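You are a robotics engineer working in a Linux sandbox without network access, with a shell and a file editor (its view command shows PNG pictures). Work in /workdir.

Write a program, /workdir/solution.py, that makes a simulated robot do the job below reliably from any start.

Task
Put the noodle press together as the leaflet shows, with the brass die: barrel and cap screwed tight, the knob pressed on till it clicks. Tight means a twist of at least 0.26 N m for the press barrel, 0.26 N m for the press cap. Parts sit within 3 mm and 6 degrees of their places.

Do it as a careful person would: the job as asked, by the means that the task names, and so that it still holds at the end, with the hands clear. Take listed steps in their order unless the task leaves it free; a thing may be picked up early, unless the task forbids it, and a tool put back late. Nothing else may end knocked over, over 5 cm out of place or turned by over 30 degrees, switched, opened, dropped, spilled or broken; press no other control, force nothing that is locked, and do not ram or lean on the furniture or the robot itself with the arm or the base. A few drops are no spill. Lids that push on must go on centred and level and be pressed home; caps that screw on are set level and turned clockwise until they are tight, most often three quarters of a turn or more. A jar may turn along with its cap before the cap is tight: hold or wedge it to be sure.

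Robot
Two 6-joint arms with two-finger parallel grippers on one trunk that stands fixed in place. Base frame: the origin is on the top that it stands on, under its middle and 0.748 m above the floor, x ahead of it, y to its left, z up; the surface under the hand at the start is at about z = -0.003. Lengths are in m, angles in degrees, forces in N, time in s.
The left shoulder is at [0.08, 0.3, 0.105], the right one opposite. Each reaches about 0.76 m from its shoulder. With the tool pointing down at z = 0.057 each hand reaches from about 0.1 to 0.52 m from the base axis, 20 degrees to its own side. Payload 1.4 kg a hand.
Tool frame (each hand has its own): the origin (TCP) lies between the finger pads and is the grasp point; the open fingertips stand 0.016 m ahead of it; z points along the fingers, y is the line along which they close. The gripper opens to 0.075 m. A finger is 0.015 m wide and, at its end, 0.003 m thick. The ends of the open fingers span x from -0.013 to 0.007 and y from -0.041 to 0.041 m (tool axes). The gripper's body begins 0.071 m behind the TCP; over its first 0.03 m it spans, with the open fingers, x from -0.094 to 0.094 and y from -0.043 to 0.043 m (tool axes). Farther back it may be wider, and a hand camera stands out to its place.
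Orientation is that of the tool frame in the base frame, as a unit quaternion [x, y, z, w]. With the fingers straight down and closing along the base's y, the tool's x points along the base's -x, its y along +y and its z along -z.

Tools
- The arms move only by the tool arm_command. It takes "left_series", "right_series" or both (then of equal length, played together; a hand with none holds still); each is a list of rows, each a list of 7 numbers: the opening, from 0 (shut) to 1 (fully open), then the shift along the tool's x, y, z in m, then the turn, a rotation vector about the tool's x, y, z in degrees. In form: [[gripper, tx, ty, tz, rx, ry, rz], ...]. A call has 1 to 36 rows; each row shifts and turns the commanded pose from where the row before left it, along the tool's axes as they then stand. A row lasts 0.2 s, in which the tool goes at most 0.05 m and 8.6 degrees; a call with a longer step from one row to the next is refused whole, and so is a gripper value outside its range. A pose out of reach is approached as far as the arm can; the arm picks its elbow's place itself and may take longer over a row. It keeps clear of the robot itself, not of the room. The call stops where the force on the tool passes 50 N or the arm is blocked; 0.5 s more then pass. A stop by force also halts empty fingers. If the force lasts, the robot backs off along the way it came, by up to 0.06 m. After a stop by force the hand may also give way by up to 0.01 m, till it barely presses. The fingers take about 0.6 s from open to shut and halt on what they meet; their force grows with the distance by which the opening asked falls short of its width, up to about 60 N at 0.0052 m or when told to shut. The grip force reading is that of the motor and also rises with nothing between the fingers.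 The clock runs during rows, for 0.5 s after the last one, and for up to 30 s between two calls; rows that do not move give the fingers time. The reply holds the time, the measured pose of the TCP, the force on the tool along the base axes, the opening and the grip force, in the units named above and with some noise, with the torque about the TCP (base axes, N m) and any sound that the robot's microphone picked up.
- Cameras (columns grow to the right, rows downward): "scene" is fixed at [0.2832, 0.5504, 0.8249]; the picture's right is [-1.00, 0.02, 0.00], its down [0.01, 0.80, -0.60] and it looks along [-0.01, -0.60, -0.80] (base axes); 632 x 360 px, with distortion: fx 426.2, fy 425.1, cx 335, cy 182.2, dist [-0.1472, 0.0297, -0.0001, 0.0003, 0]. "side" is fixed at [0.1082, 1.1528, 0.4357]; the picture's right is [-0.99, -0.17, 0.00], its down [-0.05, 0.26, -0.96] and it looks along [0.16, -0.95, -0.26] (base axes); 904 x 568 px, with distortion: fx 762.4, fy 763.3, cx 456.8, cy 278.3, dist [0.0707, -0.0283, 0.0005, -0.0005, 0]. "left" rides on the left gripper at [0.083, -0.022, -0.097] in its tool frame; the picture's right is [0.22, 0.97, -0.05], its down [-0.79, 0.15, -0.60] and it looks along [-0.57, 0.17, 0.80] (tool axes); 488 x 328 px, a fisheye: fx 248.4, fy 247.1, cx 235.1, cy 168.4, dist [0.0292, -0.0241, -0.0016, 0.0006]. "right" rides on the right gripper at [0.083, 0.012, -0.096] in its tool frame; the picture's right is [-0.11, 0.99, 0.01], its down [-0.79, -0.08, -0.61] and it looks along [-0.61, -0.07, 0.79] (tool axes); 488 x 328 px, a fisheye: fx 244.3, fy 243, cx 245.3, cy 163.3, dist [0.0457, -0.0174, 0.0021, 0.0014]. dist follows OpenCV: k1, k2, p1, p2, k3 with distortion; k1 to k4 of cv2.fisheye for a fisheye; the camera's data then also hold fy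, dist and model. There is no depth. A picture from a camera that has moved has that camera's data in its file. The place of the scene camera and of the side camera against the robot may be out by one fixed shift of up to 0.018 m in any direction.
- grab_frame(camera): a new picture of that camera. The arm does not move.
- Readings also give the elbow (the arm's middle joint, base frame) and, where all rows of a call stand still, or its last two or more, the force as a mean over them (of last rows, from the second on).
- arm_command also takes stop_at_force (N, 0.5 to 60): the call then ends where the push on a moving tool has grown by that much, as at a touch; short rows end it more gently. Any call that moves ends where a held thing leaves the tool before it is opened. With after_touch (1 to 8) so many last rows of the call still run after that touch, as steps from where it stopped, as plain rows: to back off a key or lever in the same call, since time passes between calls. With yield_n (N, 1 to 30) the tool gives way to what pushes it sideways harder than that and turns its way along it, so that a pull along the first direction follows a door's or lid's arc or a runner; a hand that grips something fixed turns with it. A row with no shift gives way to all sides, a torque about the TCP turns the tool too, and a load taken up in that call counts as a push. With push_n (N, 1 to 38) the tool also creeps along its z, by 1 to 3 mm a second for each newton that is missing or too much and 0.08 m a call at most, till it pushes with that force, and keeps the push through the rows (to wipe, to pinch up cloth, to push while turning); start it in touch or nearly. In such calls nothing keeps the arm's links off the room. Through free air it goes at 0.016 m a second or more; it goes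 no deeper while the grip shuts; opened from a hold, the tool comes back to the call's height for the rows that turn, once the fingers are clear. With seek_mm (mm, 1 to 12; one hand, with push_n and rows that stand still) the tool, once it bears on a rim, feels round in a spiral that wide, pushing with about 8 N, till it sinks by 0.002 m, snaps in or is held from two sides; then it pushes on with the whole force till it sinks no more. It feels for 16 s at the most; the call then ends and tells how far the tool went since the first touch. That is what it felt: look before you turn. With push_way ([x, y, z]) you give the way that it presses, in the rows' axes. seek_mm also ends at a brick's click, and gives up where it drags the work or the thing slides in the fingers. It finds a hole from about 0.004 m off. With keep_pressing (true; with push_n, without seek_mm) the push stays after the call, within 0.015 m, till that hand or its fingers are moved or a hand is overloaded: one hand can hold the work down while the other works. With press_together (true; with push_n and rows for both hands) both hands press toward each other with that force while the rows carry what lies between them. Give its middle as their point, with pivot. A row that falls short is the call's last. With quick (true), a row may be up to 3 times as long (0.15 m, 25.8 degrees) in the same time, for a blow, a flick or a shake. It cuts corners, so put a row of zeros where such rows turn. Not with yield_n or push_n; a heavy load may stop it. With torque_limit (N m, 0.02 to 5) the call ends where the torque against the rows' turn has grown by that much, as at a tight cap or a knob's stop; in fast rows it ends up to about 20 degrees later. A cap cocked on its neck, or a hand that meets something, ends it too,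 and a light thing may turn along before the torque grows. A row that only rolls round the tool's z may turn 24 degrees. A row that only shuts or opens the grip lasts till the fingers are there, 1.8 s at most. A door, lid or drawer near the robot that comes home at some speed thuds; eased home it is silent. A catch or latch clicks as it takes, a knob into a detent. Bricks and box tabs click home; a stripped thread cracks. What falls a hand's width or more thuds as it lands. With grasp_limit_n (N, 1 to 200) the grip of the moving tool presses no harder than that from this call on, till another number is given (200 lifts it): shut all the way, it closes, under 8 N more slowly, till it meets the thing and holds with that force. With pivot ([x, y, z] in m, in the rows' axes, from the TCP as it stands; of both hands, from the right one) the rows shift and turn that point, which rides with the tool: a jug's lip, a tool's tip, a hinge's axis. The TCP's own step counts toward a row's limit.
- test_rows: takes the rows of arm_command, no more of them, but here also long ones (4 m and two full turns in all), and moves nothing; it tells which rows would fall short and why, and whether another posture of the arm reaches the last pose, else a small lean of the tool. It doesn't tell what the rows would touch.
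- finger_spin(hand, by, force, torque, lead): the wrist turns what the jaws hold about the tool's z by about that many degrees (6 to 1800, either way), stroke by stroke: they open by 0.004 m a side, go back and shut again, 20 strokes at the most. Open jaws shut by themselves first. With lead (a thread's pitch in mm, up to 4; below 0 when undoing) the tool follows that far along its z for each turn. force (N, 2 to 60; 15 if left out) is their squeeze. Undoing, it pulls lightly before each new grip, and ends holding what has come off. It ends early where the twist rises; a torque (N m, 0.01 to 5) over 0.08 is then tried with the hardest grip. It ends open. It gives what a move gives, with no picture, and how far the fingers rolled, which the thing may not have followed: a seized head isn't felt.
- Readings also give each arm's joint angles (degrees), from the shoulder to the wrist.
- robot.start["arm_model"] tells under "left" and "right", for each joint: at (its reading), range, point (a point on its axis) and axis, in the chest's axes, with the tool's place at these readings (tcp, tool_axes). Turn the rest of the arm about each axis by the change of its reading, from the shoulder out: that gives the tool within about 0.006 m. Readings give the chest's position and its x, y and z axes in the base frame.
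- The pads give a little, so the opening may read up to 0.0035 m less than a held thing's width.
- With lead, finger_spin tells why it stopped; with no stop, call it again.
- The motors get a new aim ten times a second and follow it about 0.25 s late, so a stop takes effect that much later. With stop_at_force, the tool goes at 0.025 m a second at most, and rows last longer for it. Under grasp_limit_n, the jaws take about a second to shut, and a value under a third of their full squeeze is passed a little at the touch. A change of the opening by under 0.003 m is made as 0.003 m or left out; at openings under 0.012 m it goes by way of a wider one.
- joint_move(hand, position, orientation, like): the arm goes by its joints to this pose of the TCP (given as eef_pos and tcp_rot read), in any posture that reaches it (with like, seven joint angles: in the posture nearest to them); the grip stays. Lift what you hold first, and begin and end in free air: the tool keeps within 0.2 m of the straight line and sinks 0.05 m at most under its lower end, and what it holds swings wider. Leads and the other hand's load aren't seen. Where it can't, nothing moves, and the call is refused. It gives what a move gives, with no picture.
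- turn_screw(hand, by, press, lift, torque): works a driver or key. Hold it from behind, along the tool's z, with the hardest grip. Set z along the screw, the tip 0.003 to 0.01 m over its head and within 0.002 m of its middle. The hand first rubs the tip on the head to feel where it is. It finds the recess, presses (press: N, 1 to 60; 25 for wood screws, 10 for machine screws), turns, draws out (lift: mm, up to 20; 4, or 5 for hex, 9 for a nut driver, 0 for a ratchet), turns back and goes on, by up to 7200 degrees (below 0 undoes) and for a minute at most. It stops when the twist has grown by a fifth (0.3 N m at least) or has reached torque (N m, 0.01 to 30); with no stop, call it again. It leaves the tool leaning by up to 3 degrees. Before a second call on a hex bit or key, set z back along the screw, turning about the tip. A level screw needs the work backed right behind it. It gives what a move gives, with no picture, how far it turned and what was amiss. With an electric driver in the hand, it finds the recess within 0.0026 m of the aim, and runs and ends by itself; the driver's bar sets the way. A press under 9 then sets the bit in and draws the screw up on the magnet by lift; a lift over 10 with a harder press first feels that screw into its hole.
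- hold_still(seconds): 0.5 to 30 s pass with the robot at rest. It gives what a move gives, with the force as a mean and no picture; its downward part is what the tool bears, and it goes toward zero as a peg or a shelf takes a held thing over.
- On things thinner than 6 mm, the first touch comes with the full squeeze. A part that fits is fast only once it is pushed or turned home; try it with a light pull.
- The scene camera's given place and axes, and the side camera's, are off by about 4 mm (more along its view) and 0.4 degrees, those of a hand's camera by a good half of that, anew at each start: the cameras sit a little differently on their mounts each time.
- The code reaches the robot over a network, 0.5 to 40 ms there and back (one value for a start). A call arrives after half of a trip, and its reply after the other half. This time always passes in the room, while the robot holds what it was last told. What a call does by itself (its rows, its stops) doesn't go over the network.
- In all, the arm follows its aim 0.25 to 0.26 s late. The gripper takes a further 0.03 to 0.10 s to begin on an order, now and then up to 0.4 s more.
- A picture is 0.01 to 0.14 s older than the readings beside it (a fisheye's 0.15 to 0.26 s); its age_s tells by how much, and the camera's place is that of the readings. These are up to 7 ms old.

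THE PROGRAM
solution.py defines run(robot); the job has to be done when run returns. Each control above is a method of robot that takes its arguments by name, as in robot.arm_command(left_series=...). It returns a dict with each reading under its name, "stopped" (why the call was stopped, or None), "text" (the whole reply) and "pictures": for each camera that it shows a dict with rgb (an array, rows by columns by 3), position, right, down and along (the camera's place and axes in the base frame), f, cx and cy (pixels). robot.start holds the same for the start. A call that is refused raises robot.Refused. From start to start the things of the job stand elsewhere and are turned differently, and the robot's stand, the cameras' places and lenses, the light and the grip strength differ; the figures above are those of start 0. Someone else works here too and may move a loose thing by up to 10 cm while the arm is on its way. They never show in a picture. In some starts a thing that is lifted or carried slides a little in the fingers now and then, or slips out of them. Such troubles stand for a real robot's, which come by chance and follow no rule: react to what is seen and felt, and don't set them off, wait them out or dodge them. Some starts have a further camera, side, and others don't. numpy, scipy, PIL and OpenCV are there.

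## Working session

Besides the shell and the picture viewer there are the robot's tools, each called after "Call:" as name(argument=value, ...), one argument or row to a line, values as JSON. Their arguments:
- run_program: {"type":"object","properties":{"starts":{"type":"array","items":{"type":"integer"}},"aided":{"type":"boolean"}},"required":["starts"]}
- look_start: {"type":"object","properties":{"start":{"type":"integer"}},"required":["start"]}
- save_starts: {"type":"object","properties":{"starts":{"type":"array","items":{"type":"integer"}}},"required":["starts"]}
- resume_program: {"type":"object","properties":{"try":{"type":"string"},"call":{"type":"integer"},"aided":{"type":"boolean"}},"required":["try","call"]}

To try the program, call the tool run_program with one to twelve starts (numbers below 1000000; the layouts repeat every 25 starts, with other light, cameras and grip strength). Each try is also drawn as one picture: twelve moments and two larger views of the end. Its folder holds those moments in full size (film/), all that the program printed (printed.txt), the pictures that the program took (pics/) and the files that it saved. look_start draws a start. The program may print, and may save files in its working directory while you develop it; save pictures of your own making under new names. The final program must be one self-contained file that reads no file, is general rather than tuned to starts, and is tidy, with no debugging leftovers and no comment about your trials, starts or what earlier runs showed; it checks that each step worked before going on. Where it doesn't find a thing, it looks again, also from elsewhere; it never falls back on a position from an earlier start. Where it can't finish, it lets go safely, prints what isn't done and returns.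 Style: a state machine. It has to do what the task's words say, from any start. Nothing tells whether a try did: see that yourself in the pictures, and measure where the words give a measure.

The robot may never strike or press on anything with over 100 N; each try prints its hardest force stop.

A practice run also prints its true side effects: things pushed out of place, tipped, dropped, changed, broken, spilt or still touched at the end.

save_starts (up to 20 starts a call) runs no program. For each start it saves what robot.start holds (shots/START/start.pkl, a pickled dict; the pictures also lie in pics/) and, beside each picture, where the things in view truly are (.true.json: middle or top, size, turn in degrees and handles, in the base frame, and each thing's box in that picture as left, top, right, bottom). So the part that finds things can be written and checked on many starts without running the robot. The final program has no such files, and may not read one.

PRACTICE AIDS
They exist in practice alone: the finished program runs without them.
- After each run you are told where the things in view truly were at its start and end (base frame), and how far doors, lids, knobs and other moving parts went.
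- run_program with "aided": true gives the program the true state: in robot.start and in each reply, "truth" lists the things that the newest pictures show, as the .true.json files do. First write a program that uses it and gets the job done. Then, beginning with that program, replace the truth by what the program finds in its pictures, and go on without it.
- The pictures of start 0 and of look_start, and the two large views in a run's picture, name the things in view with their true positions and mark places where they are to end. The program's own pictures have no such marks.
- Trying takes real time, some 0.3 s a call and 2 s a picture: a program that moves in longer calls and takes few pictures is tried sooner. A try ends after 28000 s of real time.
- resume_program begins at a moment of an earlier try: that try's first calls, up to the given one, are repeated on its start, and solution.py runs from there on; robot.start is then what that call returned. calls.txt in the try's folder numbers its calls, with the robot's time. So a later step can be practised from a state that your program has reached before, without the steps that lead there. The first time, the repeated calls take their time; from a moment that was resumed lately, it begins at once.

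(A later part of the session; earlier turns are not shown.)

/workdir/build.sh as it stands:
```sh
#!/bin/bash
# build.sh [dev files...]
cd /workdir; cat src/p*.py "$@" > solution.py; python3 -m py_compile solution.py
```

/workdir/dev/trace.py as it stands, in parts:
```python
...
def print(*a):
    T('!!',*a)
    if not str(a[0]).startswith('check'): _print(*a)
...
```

View /workdir/runs/034_start624/film.png

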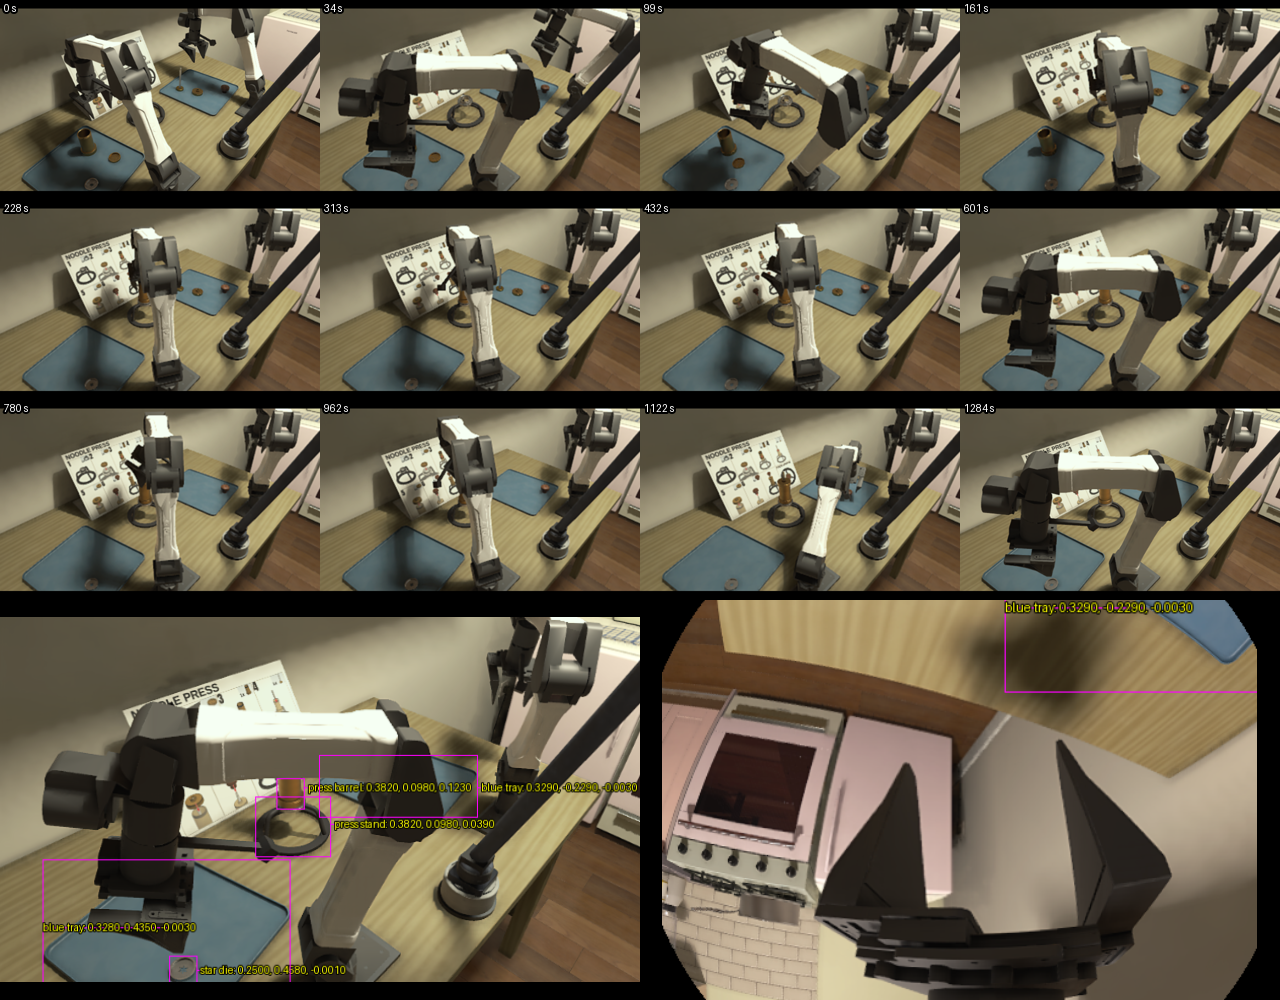

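```bash
cd /workdir; for s in 600 602 610 615 619; do echo "-- $s"; grep -E "stroke|== SCREW" runs/034_start$s/trace.txt | sed -E 's/\(\[[^]]*\], \[[^]]*\], ([-0-9.]+), [0-9]+\)/yaw \1/; s/\| F.*//' ; done; grep -il "crack" runs/*/trace.txt runs/*/printed.txt | head
```

```text
-- 600
== SCREW ['barrel'] left call 147 t 208.0 
   stroke h 91.3 yaw -108.0 8 14 8 13 13 10 13 8 
   stroke h 90.8 yaw 154.0 10 10 8 11 12 12 9 8 
   stroke h 90.4 yaw 56.0 11 7 9 8 7 8 10 11 
   stroke h 89.7 yaw -41.0 15 11 10 7 11 11 10 11 
   stroke h 89.4 yaw -139.0 11 8 9 12 13 10 9 7 
   stroke h 88.7 yaw 123.0 10 9 11 8 5 8 10 11 
   stroke h 88.3 yaw 25.0 9 8 8 6 12 7 9 11 
   stroke h 87.5 yaw -73.0 9 12 11 12 8 11 10 14 
   stroke h 87.2 yaw -169.0 10 6 10 11 14 8 8 10 
   stroke h 86.5 yaw 93.0 16 8 12 9 7 8 10 10 
   stroke h 86.1 yaw -6.0 12 10 12 10 7 9 11 10 12 
   stroke h 85.7 yaw -109.0 9 11 11 21 20 37 38 
   stroke h 85.1 yaw -165.0 31 41 42 41 50 54 
== SCREW ['cap'] left call 598 t 764.7 
   stroke h 174.9 yaw 159.0 14 15 12 8 11 11 8 13 13 
   stroke h 174.3 yaw 52.0 13 12 11 10 13 11 11 15 15 
   stroke h 173.6 yaw -56.0 12 10 13 9 5 6 11 12 10 
   stroke h 173.2 yaw -164.0 11 11 12 10 10 13 9 16 11 
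   stroke h 172.8 yaw 89.0 13 10 9 10 7 13 9 11 12 
   stroke h 172.2 yaw -17.0 10 11 8 9 8 13 11 14 13 
   stroke h 171.6 yaw -124.0 14 12 10 9 8 13 11 11 10 
   stroke h 171.1 yaw 129.0 10 12 10 10 10 12 13 12 9 
   stroke h 170.5 yaw 21.0 11 7 9 11 13 13 10 10 14 
   stroke h 169.9 yaw -87.0 13 11 10 9 7 14 7 8 12 
   stroke h 169.3 yaw 165.0 7 9 10 12 8 23 23 
   stroke h 168.9 yaw 95.0 24 30 27 31 36 32 35 71 71 
-- 602
== SCREW ['barrel'] right call 212 t 291.4 
   stroke h 90.8 yaw 48.0 11 10 8 9 9 9 12 12 15 8 
   stroke h 90.2 yaw -70.0 8 7 7 8 10 14 12 10 10 10 
   stroke h 89.6 yaw 173.0 9 14 9 9 9 9 12 11 12 14 
   stroke h 89.0 yaw 54.0 10 10 6 6 10 12 9 10 11 8 
   stroke h 88.3 yaw -59.0 12 12 11 11 10 6 9 12 9 8 
   stroke h 87.7 yaw -177.0 9 9 13 9 8 13 11 13 8 8 
   stroke h 87.1 yaw 70.0 8 7 12 12 12 13 11 13 9 12 
   stroke h 86.4 yaw -49.0 10 11 12 10 9 12 10 8 13 10 
   stroke h 85.8 yaw -161.0 11 15 14 12 13 18 22 42 41 
   stroke h 85.4 yaw 118.0 46 45 53 51 53 56 
== SCREW ['cap'] right call 606 t 743.3 
   stroke h 174.3 yaw 128.0 10 9 8 11 7 12 8 10 12 12 
   stroke h 173.9 yaw 12.0 12 12 10 8 11 9 9 9 7 12 
   stroke h 173.2 yaw -108.0 13 10 8 9 5 8 9 6 8 14 
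   stroke h 172.7 yaw 134.0 7 10 9 8 9 12 10 12 12 10 
   stroke h 172.0 yaw 19.0 8 6 9 9 9 12 10 10 10 10 
   stroke h 171.4 yaw -100.0 8 12 9 9 11 11 10 9 14 9 
   stroke h 170.8 yaw 146.0 8 6 9 13 10 8 6 10 12 12 
   stroke h 170.1 yaw 26.0 12 11 11 9 14 10 12 7 8 11 
   stroke h 169.5 yaw -90.0 10 8 11 10 10 28 29 
   stroke h 169.2 yaw -162.0 30 31 35 37 40 59 58 
-- 610
== SCREW ['barrel'] left call 314 t 467.8 
   stroke h 90.8 yaw 113.0 14 11 10 12 15 11 10 13 15 9 
   stroke h 90.2 yaw -4.0 11 9 9 9 9 11 10 13 9 8 
   stroke h 89.7 yaw -124.0 13 16 13 5 10 10 8 12 10 12 
   stroke h 89.0 yaw 117.0 12 10 13 14 10 11 13 15 11 11 
   stroke h 88.3 yaw 4.0 11 12 10 10 10 14 11 8 14 14 
   stroke h 87.7 yaw -115.0 9 11 12 14 10 11 11 11 10 11 
   stroke h 87.2 yaw 132.0 8 11 11 12 12 8 11 8 11 8 
   stroke h 86.5 yaw 13.0 14 12 13 10 8 10 16 13 13 11 
   stroke h 85.9 yaw -102.0 14 10 10 12 12 10 9 20 29 
   stroke h 85.4 yaw 162.0 26 31 36 42 49 49 56 56 
== SCREW ['cap'] left call 715 t 908.8 
   stroke h 174.5 yaw 163.0 11 11 9 10 13 12 14 15 8 13 
   stroke h 173.9 yaw 50.0 12 14 14 11 10 11 15 14 14 13 
   stroke h 173.3 yaw -71.0 12 17 15 16 12 14 15 13 14 12 
   stroke h 172.6 yaw 172.0 12 17 13 15 6 15 10 14 12 15 
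   stroke h 172.0 yaw 54.0 11 14 14 11 11 12 16 18 12 11 
   stroke h 171.4 yaw -64.0 14 13 11 14 9 14 11 15 11 9 
   stroke h 170.5 yaw -178.0 14 14 12 11 15 12 12 12 13 17 
   stroke h 170.1 yaw 63.0 15 10 10 15 11 11 14 15 11 11 
   stroke h 169.3 yaw -54.0 12 13 15 13 13 14 14 31 26 
   stroke h 168.7 yaw -149.0 28 37 43 43 53 48 55 51 
-- 615
== SCREW ['barrel'] left call 144 t 202.7 
   stroke h 91.3 yaw -52.0 12 11 10 10 7 13 10 12 9 12 
   stroke h 90.8 yaw -169.0 7 9 6 9 13 11 11 8 12 10 
   stroke h 90.2 yaw 73.0 10 8 11 10 9 14 10 10 13 8 
   stroke h 89.6 yaw -44.0 10 10 10 9 5 11 12 5 11 7 
   stroke h 89.0 yaw -163.0 12 6 9 11 14 11 10 9 9 12 
   stroke h 88.3 yaw 79.0 11 11 8 8 11 13 10 11 10 14 
   stroke h 87.7 yaw -39.0 5 9 10 10 7 15 10 12 13 8 
   stroke h 87.0 yaw -158.0 11 8 9 11 11 14 13 13 10 11 
   stroke h 86.3 yaw 86.0 10 12 5 12 10 10 13 12 9 10 
   stroke h 85.7 yaw -33.0 13 9 11 13 28 33 
   stroke h 85.4 yaw -90.0 34 35 38 43 48 52 48 76 81 
== SCREW ['cap'] left call 559 t 684.9 
   stroke h 174.7 yaw 156.0 9 12 8 10 9 8 10 9 6 7 
   stroke h 174.2 yaw 39.0 9 11 6 8 10 9 13 10 8 5 
   stroke h 173.6 yaw -80.0 4 6 15 11 8 7 6 9 9 9 
   stroke h 172.9 yaw 163.0 7 8 10 5 11 9 10 11 9 4 
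   stroke h 172.3 yaw 45.0 8 7 8 11 9 10 3 7 10 9 
   stroke h 171.7 yaw -72.0 8 4 10 8 10 4 9 7 8 11 
   stroke h 171.0 yaw 169.0 10 9 9 9 8 7 9 6 11 8 
   stroke h 170.4 yaw 52.0 7 6 9 10 8 9 11 8 10 6 
   stroke h 169.8 yaw -66.0 9 11 9 11 8 11 10 9 11 7 
   stroke h 169.1 yaw 176.0 7 9 5 10 17 31 28 
   stroke h 168.7 yaw 107.0 30 31 58 59 
-- 619
== SCREW ['barrel'] left call 145 t 214.2 
   stroke h 91.4 yaw 145.0 12 7 12 9 8 12 4 9 10 
   stroke h 90.8 yaw 43.0 12 9 9 10 7 10 12 6 7 
   stroke h 90.2 yaw -60.0 12 13 8 10 10 11 10 5 9 
   stroke h 89.7 yaw -163.0 9 9 9 7 4 11 10 10 10 
   stroke h 89.0 yaw 89.0 8 8 10 8 9 13 14 11 11 
   stroke h 88.5 yaw -18.0 4 10 6 12 12 9 9 9 9 
   stroke h 88.0 yaw -125.0 7 7 10 12 9 7 7 12 7 
   stroke h 87.4 yaw 127.0 9 8 7 7 10 7 11 9 11 
   stroke h 86.7 yaw 19.0 5 11 6 11 10 11 12 8 15 
   stroke h 86.3 yaw -90.0 8 13 12 10 10 6 13 11 12 
   stroke h 85.7 yaw 164.0 13 7 10 11 25 27 
   stroke h 85.4 yaw 105.0 25 32 35 32 28 76 75 
== SCREW ['cap'] left call 581 t 710.3 
   stroke h 174.8 yaw -64.0 11 16 13 11 10 10 9 11 10 
   stroke h 174.1 yaw -173.0 10 14 9 9 6 10 11 14 8 
   stroke h 173.6 yaw 79.0 8 11 9 9 11 11 10 13 11 
   stroke h 172.9 yaw -29.0 11 10 11 12 14 11 11 11 9 
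   stroke h 172.4 yaw -137.0 9 10 9 7 8 10 14 16 9 
   stroke h 171.6 yaw 114.0 8 11 8 12 12 11 10 9 9 
   stroke h 171.2 yaw 7.0 8 6 11 9 7 10 10 12 9 
   stroke h 170.8 yaw -102.0 11 9 11 11 7 12 10 13 7 
   stroke h 169.9 yaw 151.0 9 9 12 9 6 10 13 9 9 
   stroke h 169.3 yaw 43.0 11 12 10 5 10 9 10 13 11 
   stroke h 168.8 yaw -64.0 11 25 24 
   stroke h 168.4 yaw -87.0 28 28 33 29 35 65 69 
```

```bash
cd /workdir && ./build.sh && cat src/p0_geom.py src/p1_shapes.py src/p2_view.py
```

```text
"""Puts the noodle press together: brass die, barrel, piston, cap and knob, in that order.

The hand cameras find the parts by fitting their outlines.  Every fit also refines one joint
estimate of the table's height, the parts' size and the errors of the arms' readings.  The wrists
cannot point straight down as high as the press stands, so the hands work with leaning fingers
and screw about the press's axis in strokes.  Job, at the end, is the state machine.

Lengths are in metres and angles in radians; DEG and MM mark numbers given in other units.
"""
from dataclasses import dataclass, replace
from enum import Enum, auto
from itertools import chain, product

import cv2
import numpy as np
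from scipy.spatial.transform import Rotation

DEG = np.pi / 180
MM = 0.001
UP = np.array([0.0, 0.0, 1.0])
SIDES = ("left", "right")
norm = np.linalg.norm
inverse = np.linalg.inv


# ---------------------------------------------------------------------------------- geometry

def skew(v):
    return np.array([[0, -v[2], v[1]], [v[2], 0, -v[0]], [-v[1], v[0], 0]], float)


def rotation(vector):
    """The matrix of a rotation vector."""
    return cv2.Rodrigues(np.asarray(vector, float))[0]


def rotation_vector(matrix):
    return Rotation.from_matrix(matrix).as_rotvec()


def turn_between(a, b):
    """The rotation vector that takes direction a to direction b the shortest way."""
    axis = np.cross(a, b)
    return axis / (norm(axis) + 1e-12) * np.arctan2(norm(axis), np.dot(a, b))


def frame(position=(0, 0, 0), axes=np.eye(3)):
    pose = np.eye(4)
    pose[:3, :3], pose[:3, 3] = axes, position
    return pose


def transform(pose, points):
    return np.asarray(points) @ pose[:3, :3].T + pose[:3, 3]


def moved(pose, step):
    """The pose shifted by step[:3] and turned by step[3:] about its own origin (outer axes)."""
    return frame(pose[:3, 3] + step[:3], rotation(step[3:]) @ pose[:3, :3])


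def difference(pose, start):
    """The step that moves start to pose."""
    return np.r_[pose[:3, 3] - start[:3, 3], rotation_vector(pose[:3, :3] @ start[:3, :3].T)]


def shifted(pose, shift):
    return frame(pose[:3, 3] + shift, pose[:3, :3])


def turned_about(pose, point, vector):
    turn = rotation(vector)
    return frame(point - turn @ point, turn) @ pose


def twist_map(point, axes=np.eye(3)):
    """Takes a small shift and a small turn about point, in these axes, to a twist at the origin."""
    return np.block([[axes, skew(point) @ axes], [np.zeros((3, 3)), axes]])


def heading(angle):
    return np.array([np.cos(angle), np.sin(angle), 0.0])


def bearing(vector):
    return np.arctan2(vector[1], vector[0])


def tilt_of(pose):
    """How far the z of a pose is from upright."""
    return np.arctan2(norm(pose[:2, 2]), pose[2, 2])


def wrapped(angle):
    return (angle + np.pi) % (2 * np.pi) - np.pi


def leaning(toward, lean):
    """Tool axes with a level closing line and the fingers leaning from plumb toward a heading."""
    return rotation(UP * toward) @ rotation([0, -lean, 0]) @ np.diag([-1.0, 1.0, -1.0])


# ------------------------------------------------------------------------------------ shapes

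class Solid:
    """A turned body.  Its profile lists (radius, height) in mm, counter-clockwise; a third
    number marks a rounded corner, which shows only where it forms the outline."""

    def __init__(self, profile, place=np.eye(4)):
        self.corners = np.array([corner[:2] for corner in profile]) * MM
        self.sharp = [len(corner) == 2 for corner in profile]
        self.faces = np.roll(self.corners, -1, 0) - self.corners
        self.normals = self.faces[:, ::-1] * [1, -1] / norm(self.faces, axis=1, keepdims=True)
        self.place, self.into = place, inverse(place)

    def edges(self, eye, spacing):
        """Points on the edges that face the eye, their tangents, and which lie on the outline."""
        eye = transform(self.into, eye)
        away, facing = norm(eye[:2]) + 1e-9, bearing(eye)
        found = []
        for i, (radius, height) in enumerate(self.corners):
            if radius > 0:
                count = max(6, int(2 * np.pi * radius / spacing))
                angle = (np.arange(count) + 0.5) * 2 * np.pi / count
                below, above = (n[0] * (away * np.cos(angle) - radius) + n[1] * (eye[2] - height) > 0
                                for n in self.normals[[i - 1, i]])
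                keep = (below | above) if self.sharp[i] else (below ^ above)
                c, s = np.cos(angle[keep] + facing), np.sin(angle[keep] + facing)
                found.append(np.column_stack([radius * c, radius * s, height + 0 * c,
                                              -s, c, 0 * c, (below ^ above)[keep]]))
            normal, (wider, higher) = self.normals[i], self.faces[i]
            count = round(np.hypot(wider, higher) / spacing)
            if normal[0] < 0.05 or count == 0:
                continue
            grazing = (radius - normal[1] * (eye[2] - height) / normal[0]) / away
            if abs(grazing) < 1:
                along = (np.arange(count)[:, None] + 0.5) / count
                for angle in facing + np.arccos(grazing) * np.array([1, -1]):
                    tangent = wider * heading(angle) + higher * UP
                    points = radius * heading(angle) + height * UP + along * tangent
                    found.append(np.hstack([points, np.tile([*tangent / norm(tangent), 1], (count, 1))]))
        found = np.vstack(found)
        return transform(self.place, found[:, :3]), found[:, 3:6] @ self.place[:3, :3].T, found[:, 6] > 0

    def hides(self, points, eye):
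        """Which points this body hides from the eye."""
        points = transform(self.into, points)
        ray = transform(self.into, eye) - points
        ray /= norm(ray, axis=1, keepdims=True)
        a, b, c = ((u[:, :2] * v[:, :2]).sum(1) for u, v in ((ray, ray), (ray, points), (points, points)))
        radius, height = self.corners.T[:, :, None]
        wider, higher = self.faces.T[:, :, None]
        flat = higher == 0
        slope = wider / np.where(flat, 1, higher)
        reach = (height - points[:, 2]) / (ray[:, 2] + 1e-12)
        out = np.sqrt(np.abs(a * reach ** 2 + 2 * b * reach + c)) - radius
        hit = flat & (reach > 0.6 * MM) & (out * (out - wider) < 0)
        cone, growth = radius + slope * (points[:, 2] - height), slope * ray[:, 2]
        square, linear = a - growth ** 2 + 1e-12, b - cone * growth
        root = linear ** 2 - square * (c - cone ** 2)
        for sign in (1, -1):
            reach = (sign * np.sqrt(np.abs(root)) - linear) / square
            up = points[:, 2] + reach * ray[:, 2] - height
            hit |= (root > 0) & (reach > 0.6 * MM) & (up * (up - higher) < 0)
        return hit.any(0)


def tube(start, end, radius):
    """A round bar between two points (all in mm)."""
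    length = norm(end - start)
    return Solid([(0, 0), (radius, 0, 1), (radius, length, 1), (0, length)],
                 frame(start * MM, rotation(turn_between(UP, end - start))))


class Shape:
    """A part of middling size: its origin is the middle of its foot, its z is its axis.
    Falls are the tilts from upright, in degrees, at which it can come to rest."""

    def __init__(self, *solids, falls=()):
        self.solids, self.falls = solids, np.array(falls) * DEG
        self.corners = np.vstack([solid.corners for solid in solids])
        self.radius, self.height = self.corners.max(0)

    def ground(self, axis, height):
        """From its origin to the ground under the point of its axis at that height."""
        depth = max(0, *self.corners @ [norm(axis[:2]), -axis[2]])
        return height * axis * [1, 1, 0] - depth * UP

    def edges(self, eye, spacing):
        points, tangents, outline = map(np.concatenate, zip(*(s.edges(eye, spacing) for s in self.solids)))
        seen = ~self.hides(points, eye)
        return points[seen], tangents[seen], outline[seen]

    def hides(self, points, eye):
        return np.any([solid.hides(points, eye) for solid in self.solids], axis=0)


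RING = Solid([(65.8, 1.5), (84.8, 1.5), (84.8, 9.9), (65.8, 9.9)])
NECK = Solid([(18.3, 76.8), (32.9, 76.8), (32.9, 83.5), (24.2, 83.5), (24.2, 95.4), (22.9, 95.4),
              (22.9, 90.8), (18.3, 90.8)])
LEGS = [tube(r0 * heading(angle) + z0 * UP, r1 * heading(angle) + z1 * UP, 5.1)
        for angle in (0, 120 * DEG, 240 * DEG)
        for r0, z0, r1, z1 in ((75.4, 11.2, 61.1, 68.6), (56.7, 74.1, 32, 80.3))]
SHAPES = {
    "stand": Shape(RING, NECK, *LEGS),
    "die": Shape(Solid([(0, 0.5), (21.8, 0.5), (21.8, 7), (18.3, 7), (18.3, 1.6), (0, 1.6)]), falls=[180, 90]),
    "barrel": Shape(Solid([(25.5, 0), (28.6, 0), (28.6, 16.7), (23.6, 16.7), (23.6, 92.6),
                           (20.9, 92.6), (20.9, 12), (25.5, 12)]), falls=[180, 95]),
    "piston": Shape(Solid([(0, 0.5), (20, 0.5), (20, 9.2), (4.6, 9.2), (4.6, 114.5), (3.65, 114.5),
                           (3.65, 127.7), (0, 127.7)]), falls=[98]),
    "cap": Shape(Solid([(24, 0), (27.7, 0), (27.7, 12.6), (9.4, 12.6), (9.4, 20), (5.3, 20),
                        (5.3, 10), (24, 10)]), falls=[180, 90]),
    "knob": Shape(Solid([(0, 0), (12.35, 0), (12.35, 16.9), (19.6, 18.6, 1), (22.1, 20.7, 1), (22.1, 30.7, 1),
                         (20.4, 33.4, 1), (12.3, 37.2, 1), (0, 38.1, 1)]), falls=[180, 90, 65]),
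}
ROUND_STAND = Shape(RING, NECK)
TRAY_FLOOR, TRAY_RIM = 4 * MM, 12 * MM

# One finger in the tool's axes, y counted from its pad: the edges that its camera sees, and its hull.
FINGER_EDGES = np.array([[(-41, 1.66, -23), (-6.2, 0, 16.3)], [(4, 0.66, 17.6), (5.4, 3, 16.65)],
                         [(5.4, 3, 16.65), (5.75, 7.7, -11.4)], [(5.75, 7.7, -11.4), (5.6, 20.55, -41.9)]]) * MM
FINGER_HULLS = [np.array(hull) * MM for hull in (
    [(5, 0, 17), (-7, 0, 17), (5, 3, 17), (-7, 3, 17), (6, 0, -11), (6, 8, -11), (-31, 0, -11), (-31, 8, -11)],
    [(6, 0, -11), (6, 8, -11), (-31, 0, -11), (-31, 8, -11), (6, 25, -48), (6, 28, -62), (6, 0, -62),
     (-80, 0, -62), (-60, 38, -62)])]


# ---------------------------------------------------------------------------------- pictures

@dataclass
class Posture:
    """An arm as its motors tell it."""
    pose: np.ndarray       # of the tool
    joints: np.ndarray
    jacobian: np.ndarray
    weight: np.ndarray     # torque of the arm's own weight on each joint
    way: np.ndarray        # the way each joint turned last, from -1 to 1


class View:
    """One picture from a hand's fisheye camera."""
    CHANNELS = np.float32([[0.33, 0.34, 0.33], [0.8, 0, -0.8], [0.5, -1, 0.5]])
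    DIRECTIONS = 12

    def __init__(self, picture, side, posture, mount, gap):
        self.side, self.posture, self.gap = side, posture, gap
        self.focal = np.array([picture["f"], picture["fy"]])
        self.centre = np.array([picture["cx"], picture["cy"]])
        self.lens = np.r_[np.asarray(picture["dist"])[3::-1], 1.0]
        raw = np.asarray(picture["rgb"], np.float32)
        self.colour = cv2.GaussianBlur(raw, (0, 0), 1.0)
        self.image = cv2.GaussianBlur(raw, (0, 0), 0.9) @ self.CHANNELS.T
        self.image[..., 0] = cv2.GaussianBlur(raw @ self.CHANNELS[0], (0, 0), 0.6)
        self.clear = self._clear_of_gripper(mount)
        gripper = self.colour[(cv2.erode(np.uint8(~self.clear), np.ones((15, 15))) > 0) & (self.colour.max(2) > 12)]
        self.colour /= np.median(gripper / gripper.mean(1, keepdims=True), axis=0)
        self._edge_maps = {}

    def project(self, points):
        """Pixels of points given in the camera's axes."""
        off = np.hypot(points[..., 0], points[..., 1]) + 1e-12
        angle = np.arctan2(off, points[..., 2])
        bent = angle * np.polyval(self.lens, np.minimum(angle ** 2, 2.0))
        return points[..., :2] * (bent / off)[..., None] * self.focal + self.centre

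    def _clear_of_gripper(self, mount):
        rows, columns = np.indices(self.colour.shape[:2])
        rim = norm((np.dstack([columns, rows]) - self.centre) / self.focal, axis=2) > 0.9
        clear = np.uint8(~(rim & (self.colour.max(2) < 10)))
        body = np.array([(x, y, z) for x in (-90, 5) for y in (-60, 60) for z in (-56, -100)]) * MM
        fingers = [(hull + [0, self.gap / 2, 0]) * [1, sign, 1] for hull in FINGER_HULLS for sign in (1, -1)]
        for hull in fingers + [body]:
            dense = (hull[:, None] + hull).reshape(-1, 3) / 2
            pixels = self.project(transform(inverse(mount), dense)).round().astype(np.int32)
            cv2.fillConvexPoly(clear, cv2.convexHull(pixels), 0)
        return cv2.erode(clear, np.ones((5, 5)), borderValue=0) > 0

    def index(self, pixels):
        """Rows and columns of pixels; those outside land on the border, which is never clear."""
        pixels = (pixels + 0.5).astype(int)
        return tuple(np.clip(pixels[..., 1 - i], 0, self.clear.shape[i] - 1) for i in (0, 1))

    @staticmethod
    def _edge_worth(across, along, light):
        """From 0 to 1: how plainly an edge shows, by the squared gradients across and along it."""
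        return across / (across + 6 * along + (1 + 0.03 * light) ** 2)

    def edge_match(self, pixels, normals, slack):
        """How plainly edges with these normals show within slack pixels of these places."""
        if not self._edge_maps:
            gx, gy = (cv2.Sobel(self.image, -1, *order, scale=1 / 8) for order in ((1, 0), (0, 1)))
            xx, xy, yy = (gx * gx).sum(2), (gx * gy).sum(2), (gy * gy).sum(2)
            maps = []
            for angle in np.arange(self.DIRECTIONS) * np.pi / self.DIRECTIONS:
                c, s = float(np.cos(angle)), float(np.sin(angle))
                across = c * c * xx + 2 * c * s * xy + s * s * yy
                beside = [cv2.warpAffine(across, np.float32([[1, 0, k * c], [0, 1, k * s]]), across.shape[::-1])
                          for k in (1.5, -1.5)]
                crest = (across >= np.maximum(*beside)) & self.clear
                maps.append(np.uint8(250 * crest * self._edge_worth(across, xx + yy - across, self.image[..., 0])))
            self._edge_maps[0] = np.array(maps)
        if slack not in self._edge_maps:
            disc = cv2.getStructuringElement(cv2.MORPH_ELLIPSE, (2 * slack + 1, 2 * slack + 1))
            self._edge_maps[slack] = np.array([cv2.GaussianBlur(cv2.dilate(layer, disc), (0, 0), slack / 2)
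                                               for layer in self._edge_maps[0]])
        direction = np.arctan2(normals[..., 1], normals[..., 0]) * self.DIRECTIONS / np.pi
        return self._edge_maps[slack][(direction.round().astype(int) % self.DIRECTIONS, *self.index(pixels))] / 250

    def edges_near(self, pixels, normals):
        """For each pixel the plainest few edges along its normal: their offsets and their worth."""
        offsets = np.arange(-6, 6.1, 0.5)
        line = pixels[:, None] + offsets[:, None] * normals[:, None]
        aside = 1.2 * normals[:, None, ::-1] * [1, -1]
        one, middle, other = (cv2.remap(self.image, np.float32(line + k * aside), None, cv2.INTER_CUBIC,
                                        borderMode=cv2.BORDER_REPLICATE) for k in (-1, 0, 1))
        mean = (one + middle + other) / 3
        across = norm(mean[:, 4:] - mean[:, :-4], axis=2) / 2
        along = norm(one - other, axis=2)[:, 3:-3] / 2.4
        before, at, after = across[:, :-2], across[:, 1:-1], across[:, 2:]
        crest = (at > before) & (at >= after)
        worth = crest * self._edge_worth(at ** 2, along ** 2, mean[:, 3:-3, 0])
        places = offsets[3:-3] + crest * 0.25 * (before - after) / np.minimum(before - 2 * at + after, -1e-6)
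        best = np.argsort(-worth, axis=1)[:, :4]
        return np.take_along_axis(places, best, 1), np.take_along_axis(worth, best, 1)

    def colours(self, pixels):
        """Colours at pixels, balanced so that the gripper is grey."""
        return self.colour[self.index(pixels)]
```

```bash
cd /workdir && cat src/p3_world.py
```

```text
# ------------------------------------------------------------------------------ the estimate

PLAINLY = 0.5              # the quality of a fit from which on a thing counts as seen


@dataclass
class Thing:
    carrier: str           # "table", "stand", or the side of the hand that holds it
    place: np.ndarray      # its expected pose on the carrier


@dataclass
class Outline:
    """Expected edge points in a picture."""
    pixels: np.ndarray
    normals: np.ndarray
    slopes: np.ndarray     # change of the pixels with the estimated numbers
    outer: np.ndarray      # which points lie on a silhouette
    share: float           # how much of the whole is in sight


@dataclass
class Fit:
    quality: float         # from 0 to 1: how much of the silhouette was met by edges
    share: float
    merit: float = -np.inf
    mean: np.ndarray = None
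    spread: np.ndarray = None


class World:
    """A Kalman filter over the errors of both arms and cameras, the table's height, the parts'
    size and the pose of every part.  Its measurements are edges in the hands' pictures."""
    ARM_DOUBT = np.r_[np.array([1, 1.5, 1.2, 1.8, 1.2, 2.5]) * DEG,            # joints' zeros
                      np.array([0.01, 0.15, 0.25, 0.35, 0.25, 0.01]) * DEG,    # sag for each N m
                      np.full(6, 0.6 * DEG),                                   # joints' scales
                      np.array([0.05, 0.08, 0.06, 0.1, 0.1, 0.2]) * DEG,       # backlash
                      np.full(3, 2 * MM), np.full(3, 0.3 * DEG),               # foot of the arm
                      np.full(3, 3.5 * MM), np.full(3, 0.3 * DEG)]             # tool
    PLAY = np.array([0.07, 0.1, 0.1, 0.14, 0.14, 0.16]) * DEG
    MOUNT_DOUBT = np.r_[2 * MM, 2 * MM, 3.5 * MM, np.full(3, 0.2 * DEG)]
    MODEL_DOUBT = np.r_[np.full(3, 0.15 * MM), np.full(3, 0.12 * DEG), 0.002]

    def __init__(self, mounts):
        self.mounts = mounts
        self.things = {}
        self.last_joints = {side: np.zeros(6) for side in SIDES}
        doubts = {"table": [8 * MM], "size": [0.03], "model": self.MODEL_DOUBT}
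        doubts.update({name: np.zeros(6) for name in SHAPES})
        for side in SIDES:
            doubts.update({("arm", side): self.ARM_DOUBT, ("play", side): self.PLAY,
                           ("mount", side): self.MOUNT_DOUBT})
        ends = np.cumsum([len(doubt) for doubt in doubts.values()])
        self.slot = {key: slice(end - len(doubts[key]), end) for key, end in zip(doubts, ends)}
        self.mean = np.zeros(ends[-1])
        self.spread = np.diag(np.concatenate(list(doubts.values())) ** 2)

    # What is estimated

    def value(self, key):
        return self.mean[self.slot[key]]

    @property
    def size(self):
        return 1 + self.value("size")[0]

    @property
    def table(self):
        return self.value("table")[0]

    def loosen(self, key, doubt, keep=1.0):
        """Keeps only that share of what is known about some numbers, and adds new doubt."""
        slot = self.slot[key]
        self.mean[slot] *= keep
        self.spread[slot] *= keep
        self.spread[:, slot] *= keep
        self.spread[slot, slot] += np.diag(np.square(doubt))

    def put(self, name, carrier, place, doubt):
        self.things[name] = Thing(carrier, place)
        self.loosen(name, doubt, keep=0.0)

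    def carried_by(self, carrier):
        return [name for name, thing in self.things.items() if thing.carrier == carrier]

    def standing(self):
        """The things with a known place that no hand holds."""
        return self.carried_by("table") + (self.carried_by("stand") if "stand" in self.things else [])

    def mount(self, side):
        return self.mounts[side] @ moved(np.eye(4), self.value(("mount", side)))

    @staticmethod
    def _arm_errors(posture):
        """How each of an arm's unknowns moves its tool."""
        jacobian, pose = posture.jacobian, posture.pose
        middle = np.array([0, 15, 85, 55, 90, 0]) * DEG
        return np.hstack([jacobian, jacobian * posture.weight, jacobian * (posture.joints - middle),
                          jacobian * posture.way, twist_map(-pose[:3, 3]), np.kron(np.eye(2), pose[:3, :3])])

    def _play_kept(self, side, posture):
        return np.exp(-np.abs(posture.joints - self.last_joints[side]).max() / (25 * DEG))

    def tool_error(self, side, posture):
        """The step from where a tool is read to where it truly is."""
        play = self.value(("play", side)) * self._play_kept(side, posture)
        return self._arm_errors(posture) @ self.value(("arm", side)) + posture.jacobian @ play

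    def tool(self, side, posture):
        return moved(posture.pose, self.tool_error(side, posture))

    def camera(self, view):
        return self.tool(view.side, view.posture) @ self.mount(view.side)

    def place(self, name):
        """A part's pose on its carrier."""
        thing, step = self.things[name], self.value(name)
        if thing.carrier in SIDES:
            return moved(np.eye(4), step) @ thing.place
        place = moved(thing.place, step)
        if thing.carrier == "stand":
            place[:3, 3] *= self.size
        return place

    def _carrier_pose(self, name, posture):
        carrier = self.things[name].carrier
        if carrier in SIDES:
            return self.tool(carrier, posture)
        return self.pose("stand") if carrier == "stand" else frame(UP * self.table)

    def pose(self, name, posture=None):
        """A part's pose in the base frame; a held one needs the posture of its arm."""
        return self._carrier_pose(name, posture) @ self.place(name)

    def position(self, name):
        return self.pose(name)[:3, 3]

    def footing(self, name, height=None):
        """The ground under a part's middle, or under its axis at that height; on the press, level with its foot."""
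        shape, pose = SHAPES[name], self.pose(name)
        ground = self.size * shape.ground(pose[:3, 2], height or shape.height / 2)
        return pose[:3, 3] + ground * [1, 1, self.things[name].carrier == "table"]

    # What a picture should show

    def _twists(self, name, view):
        """How a hand, the table or a part moves with each of the estimated numbers."""
        twists = np.zeros((6, len(self.mean)))
        if name == "table":
            twists[2, self.slot[name]] = 1
        elif name in SIDES:
            at_tool = twist_map(view.posture.pose[:3, 3])
            twists[:, self.slot["arm", name]] = at_tool @ self._arm_errors(view.posture)
            twists[:, self.slot["play", name]] = at_tool @ view.posture.jacobian
        else:
            carrier, base = self.things[name].carrier, self._carrier_pose(name, view.posture)
            pivot = base[:3, 3] if carrier in SIDES else self.position(name)
            twists = self._twists(carrier, view)
            twists[:, self.slot[name]] = twist_map(pivot, base[:3, :3])
        return twists

    def hidden(self, view, points, but=None):
        """Which points lie behind a known part."""
        eye = self.camera(view)[:3, 3]
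        rays = (points - eye) / norm(points - eye, axis=1, keepdims=True)
        hidden = np.zeros(len(points), bool)
        for name in self.standing() + self.carried_by(view.side):
            if name != but:
                shape, pose = SHAPES[name], self.pose(name, view.posture)
                to_middle = transform(pose, UP * shape.height / 2) - eye
                near = norm(np.cross(rays, to_middle), axis=1) < 1.1 * np.hypot(shape.radius, shape.height / 2)
                if near.any():
                    into = inverse(pose)
                    hidden[near] |= shape.hides(transform(into, points[near]) / self.size,
                                                transform(into, eye) / self.size)
        return hidden

    def _between_fingers(self, view, points):
        """Which points the camera sees in the gap of its own fingers."""
        points = transform(inverse(self.tool(view.side, view.posture)), points)
        return ((np.abs(points[:, 1]) < view.gap / 2 - 3 * MM) & (points[:, 2] > -50 * MM)
                & (norm(points, axis=1) < 0.07) & (abs(self.mount(view.side)[1, 3]) < view.gap / 2 + 5 * MM))

    def _edge_points(self, view, name, eye):
        """Points and tangents in the base frame, which are outer ones, and the centre of scaling."""
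        if name == "fingers":
            rows = [np.r_[start + (end - start) * along + [0, view.gap / 2, 0], end - start] * ([1, sign, 1] * 2)
                    for sign in (1, -1) for start, end in FINGER_EDGES
                    for along in np.linspace(0, 1, 4 + int(norm(end - start) / (3 * MM)))[1:-1]]
            rows, tool = np.array(rows), self.tool(view.side, view.posture)
            points = transform(tool, rows[:, :3])
            return points, rows[:, 3:] @ tool[:3, :3].T, np.ones(len(rows), bool), points
        shape, pose = SHAPES[name], self.pose(name, view.posture)
        eye = transform(inverse(pose), eye) / self.size
        spacing = min(4 * MM, 3 * norm(eye - UP * shape.height / 2) / view.focal[0])
        points, tangents, outer = shape.edges(eye, spacing)
        centre = self.position("stand") if self.things[name].carrier == "stand" else pose[:3, 3]
        return transform(pose, points * self.size), tangents @ pose[:3, :3].T, outer, centre

    def outline(self, view, names):
        camera = self.camera(view)
        into = inverse(camera)
        camera_twists = self._twists(view.side, view)
        camera_twists[:, self.slot["mount", view.side]] = twist_map(camera[:3, 3], camera[:3, :3])
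        pieces, whole, middle = [], 0, None
        for name in names:
            points, tangents, outer, centre = self._edge_points(view, name, camera[:3, 3])
            middle = points.mean(0) if middle is None else middle
            whole += outer.sum()
            pixels = view.project(transform(into, points))
            seen = view.clear[view.index(pixels)] | self._between_fingers(view, points) | (name == "fingers")
            seen[seen] = ~self.hidden(view, points[seen], but=name)
            growth = (points - centre)[seen] / self.size
            points, tangents, pixels = points[seen], tangents[seen], pixels[seen]
            nudged = view.project(transform(into, points[:, None] + 1e-5 * np.eye(3)))
            shift = (nudged - pixels[:, None]).transpose(0, 2, 1) / 1e-5
            twists = self._twists(view.side if name == "fingers" else name, view) - camera_twists
            model = self.slot["model"].start
            twists[:, model:model + 6] = twist_map(middle)
            slopes = np.concatenate([shift, np.cross(points[:, None], shift)], axis=2) @ twists
            slopes[:, :, self.slot["size"]] = shift @ growth[:, :, None]
            slopes[:, :, model + 6:model + 7] = shift @ (points - middle)[:, :, None]
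            along = (shift @ tangents[:, :, None])[:, :, 0]
            normals = along[:, ::-1] * [1, -1] / (norm(along, axis=1, keepdims=True) + 1e-12)
            pieces.append((pixels, normals, slopes, outer[seen]))
        pixels, normals, slopes, outer = map(np.concatenate, zip(*pieces))
        return Outline(pixels, normals, slopes, outer, outer.sum() / max(whole, 1))

    # Fitting

    def begin(self, view):
        """Takes note of a new picture: the joints' play has changed since the last one."""
        keep = 0.97 * self._play_kept(view.side, view.posture)
        self.loosen(("play", view.side), self.PLAY * np.sqrt(1 - keep ** 2), keep)
        self.last_joints[view.side] = view.posture.joints

    def pin(self, view, name):
        """Learns that a part shows in this picture about where it is now expected."""
        slopes = self.outline(view, [name]).slopes
        if len(slopes):
            shared = self.spread @ slopes.mean(0).T
            self.spread -= shared @ np.linalg.solve(slopes.mean(0) @ shared + 9 * np.eye(2), shared.T)

    @staticmethod
    def _guesses(view, outline, root):
        """A few distinct corrections, in units of doubt, that bring the outline onto edges."""
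        random = np.random.default_rng(0)
        some = np.argsort(random.random(len(outline.outer)) - 0.5 * outline.outer)[:130]
        slopes = (outline.slopes[some] @ root).reshape(-1, len(root))
        shapes, sizes, axes = np.linalg.svd(slopes / np.sqrt(len(some)), full_matrices=False)
        wide = sizes > 0.5
        if sizes[0] < 1.0:
            return [np.zeros(len(root))]
        sizes, axes = sizes[wide], axes[wide]
        shapes = np.float32(shapes[:, wide] * sizes * np.sqrt(len(some))).T
        cloud = 1.3 * random.standard_normal((int(np.clip(300 * sizes[0], 500, 5000)), len(sizes)))
        for slack in (6, 4, 3, 2, 2, 1, 1):
            if slack > max(2, sizes[0]):
                continue
            pixels = np.float32(outline.pixels[some]) + (np.float32(cloud) @ shapes).reshape(len(cloud), -1, 2)
            match = view.edge_match(pixels, outline.normals[some], slack).mean(1)
            best = cloud[np.argsort(0.004 * (cloud ** 2).sum(1) - match)[:60]]
            jitter = random.standard_normal((14, *best.shape)) * np.minimum(0.6, 0.55 * slack / sizes)
            cloud = np.vstack([best, *(best + jitter)])
        guesses = [np.zeros(len(sizes))]
        for guess in best:
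            if len(guesses) < 4 and all(norm((guess - other) * sizes) > 1.5 for other in guesses):
                guesses.append(guess)
        return [guess @ axes for guess in guesses]

    def _refine(self, view, names, root, guess):
        """Draws the outline onto the nearest edges, from a guess; the estimate stays as it is."""
        prior, fit = self.mean, Fit(0.0, 0.0)
        for widths in ((2, 1.5, 1.2, 1), (1, 0.8, 0.7, 0.7, 0.7)):
            self.mean = prior + root @ guess
            outline = self.outline(view, names)
            self.mean = prior
            if outline.outer.sum() < 12:
                return Fit(0.0, outline.share)
            offsets, worth = view.edges_near(outline.pixels, outline.normals)
            slopes = np.einsum("ni,nij->nj", outline.normals, outline.slopes) @ root
            offsets = offsets + (slopes @ guess)[:, None]
            trust = np.where(outline.outer, 1.5, 0.7)
            for width in widths:
                pull = worth * np.exp(-0.5 * ((offsets - (slopes @ guess)[:, None]) / width) ** 2)
                total = pull.sum(1)
                weights = trust / (total + 0.25)
                firmness = np.eye(len(root)) + slopes.T @ (slopes * (weights * total)[:, None])
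                guess = np.linalg.solve(firmness, slopes.T @ (weights * (pull * offsets).sum(1)))
            merit = 0.5 * np.mean(trust * np.log1p(total / 0.25)) * min(len(total), 150) - 0.5 * guess @ guess
            fit = Fit(np.mean(np.minimum(total / 0.35, 1)[outline.outer]), outline.share, merit,
                      prior + root @ guess, root @ np.linalg.solve(firmness, root.T))
        return fit

    def try_fit(self, view, names):
        """The best fit of these parts, taken together, to a picture."""
        self.loosen("model", self.MODEL_DOUBT, keep=0.0)
        outline = self.outline(view, names)
        if outline.outer.sum() < 12:
            return Fit(0.0, outline.share)
        root = np.linalg.cholesky(self.spread + 1e-12 * np.eye(len(self.mean)))
        fits = [self._refine(view, names, root, guess) for guess in self._guesses(view, outline, root)]
        return max(fits, key=lambda fit: fit.merit)

    def accept(self, fit):
        self.mean, self.spread = fit.mean.copy(), (fit.spread + fit.spread.T) / 2

    def fit(self, view, names):
        """Fits parts to a picture and learns from it if they are plainly there."""
        fit = self.try_fit(view, names)
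        if fit.quality >= PLAINLY:
            self.accept(fit)

    def _fit_moved(self, view, names, doubt, shift=0):
        before = self.saved()
        self.value(names[0])[:3] += shift
        self.loosen(names[0], doubt)
        fit = self.try_fit(view, names)
        self.restore(before)
        return fit

    def track(self, view, names, doubt, shifts=()):
        """Fits parts to a picture, allowing that the first may have moved by about doubt, and if
        that fits poorly, by one of the shifts.  Returns how plainly the parts are there; 1 if the
        picture cannot show them."""
        fit = self.try_fit(view, names)
        if fit.mean is None:
            return 1.0
        other = self._fit_moved(view, names, doubt)
        if other.merit > fit.merit + 8 and other.quality > 0.6:
            fit = other
        if fit.quality < 0.75:
            others = [self._fit_moved(view, names, doubt, shift) for shift in shifts]
            fit = max([other for other in others if other.quality > max(0.75, fit.quality + 0.15)],
                      key=lambda other: other.merit * other.quality, default=fit)
        if fit.quality >= PLAINLY:
            self.accept(fit)
        return fit.quality

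    def saved(self):
        return dict(self.things), self.mean.copy(), self.spread.copy()

    def restore(self, saved):
        self.things, self.mean, self.spread = dict(saved[0]), saved[1].copy(), saved[2].copy()
```

```bash
cd /workdir && cat src/p*.py > /tmp/clean.py && python3 - <<'E'
import ast,re,collections
s=open('/tmp/clean.py').read(); t=ast.parse(s)
words=collections.Counter(re.findall(r'\w+',s))
names=set()
for n in ast.walk(t):
    if isinstance(n,(ast.FunctionDef,ast.ClassDef)): names.add(n.name)
    if isinstance(n,(ast.Import,ast.ImportFrom)): names|={(a.asname or a.name) for a in n.names}
    if isinstance(n,ast.Name) and isinstance(n.ctx,ast.Store): names.add(n.id)
    if isinstance(n,ast.Attribute) and isinstance(n.ctx,ast.Store): names.add(n.attr)
used={n.id for n in ast.walk(t) if isinstance(n,ast.Name) and isinstance(n.ctx,ast.Load)}|{n.attr for n in ast.walk(t) if isinstance(n,ast.Attribute) and isinstance(n.ctx,ast.Load)}
print('unused',sorted(names-used))
print('longest',max(map(len,s.splitlines())),'lines',len(s.splitlines()))
print(re.findall(r'.*(?:open\(|pickle|truth|imwrite|TODO|debug|print\().*',s))
E
```

```text
unused ['_', 'carry', 'check', 'choose', 'finish', 'insert', 'plan', 'release', 'screw', 'search', 'set_down', 'survey']
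longest 122 lines 1964
['                print(f"{state.name}: {trouble}")', '        print(f"Not done: {\', \'.join(self.todo)}." if self.todo else "The press is together.")', '                print(f"CHECK: the {name} sits askew")']
```

```bash
cd /workdir && ./build.sh && cmp solution.py /tmp/clean.py && md5sum solution.py
```

```text
f209eaea9f29e84b9a2337bdb5b02fd0  solution.py
```

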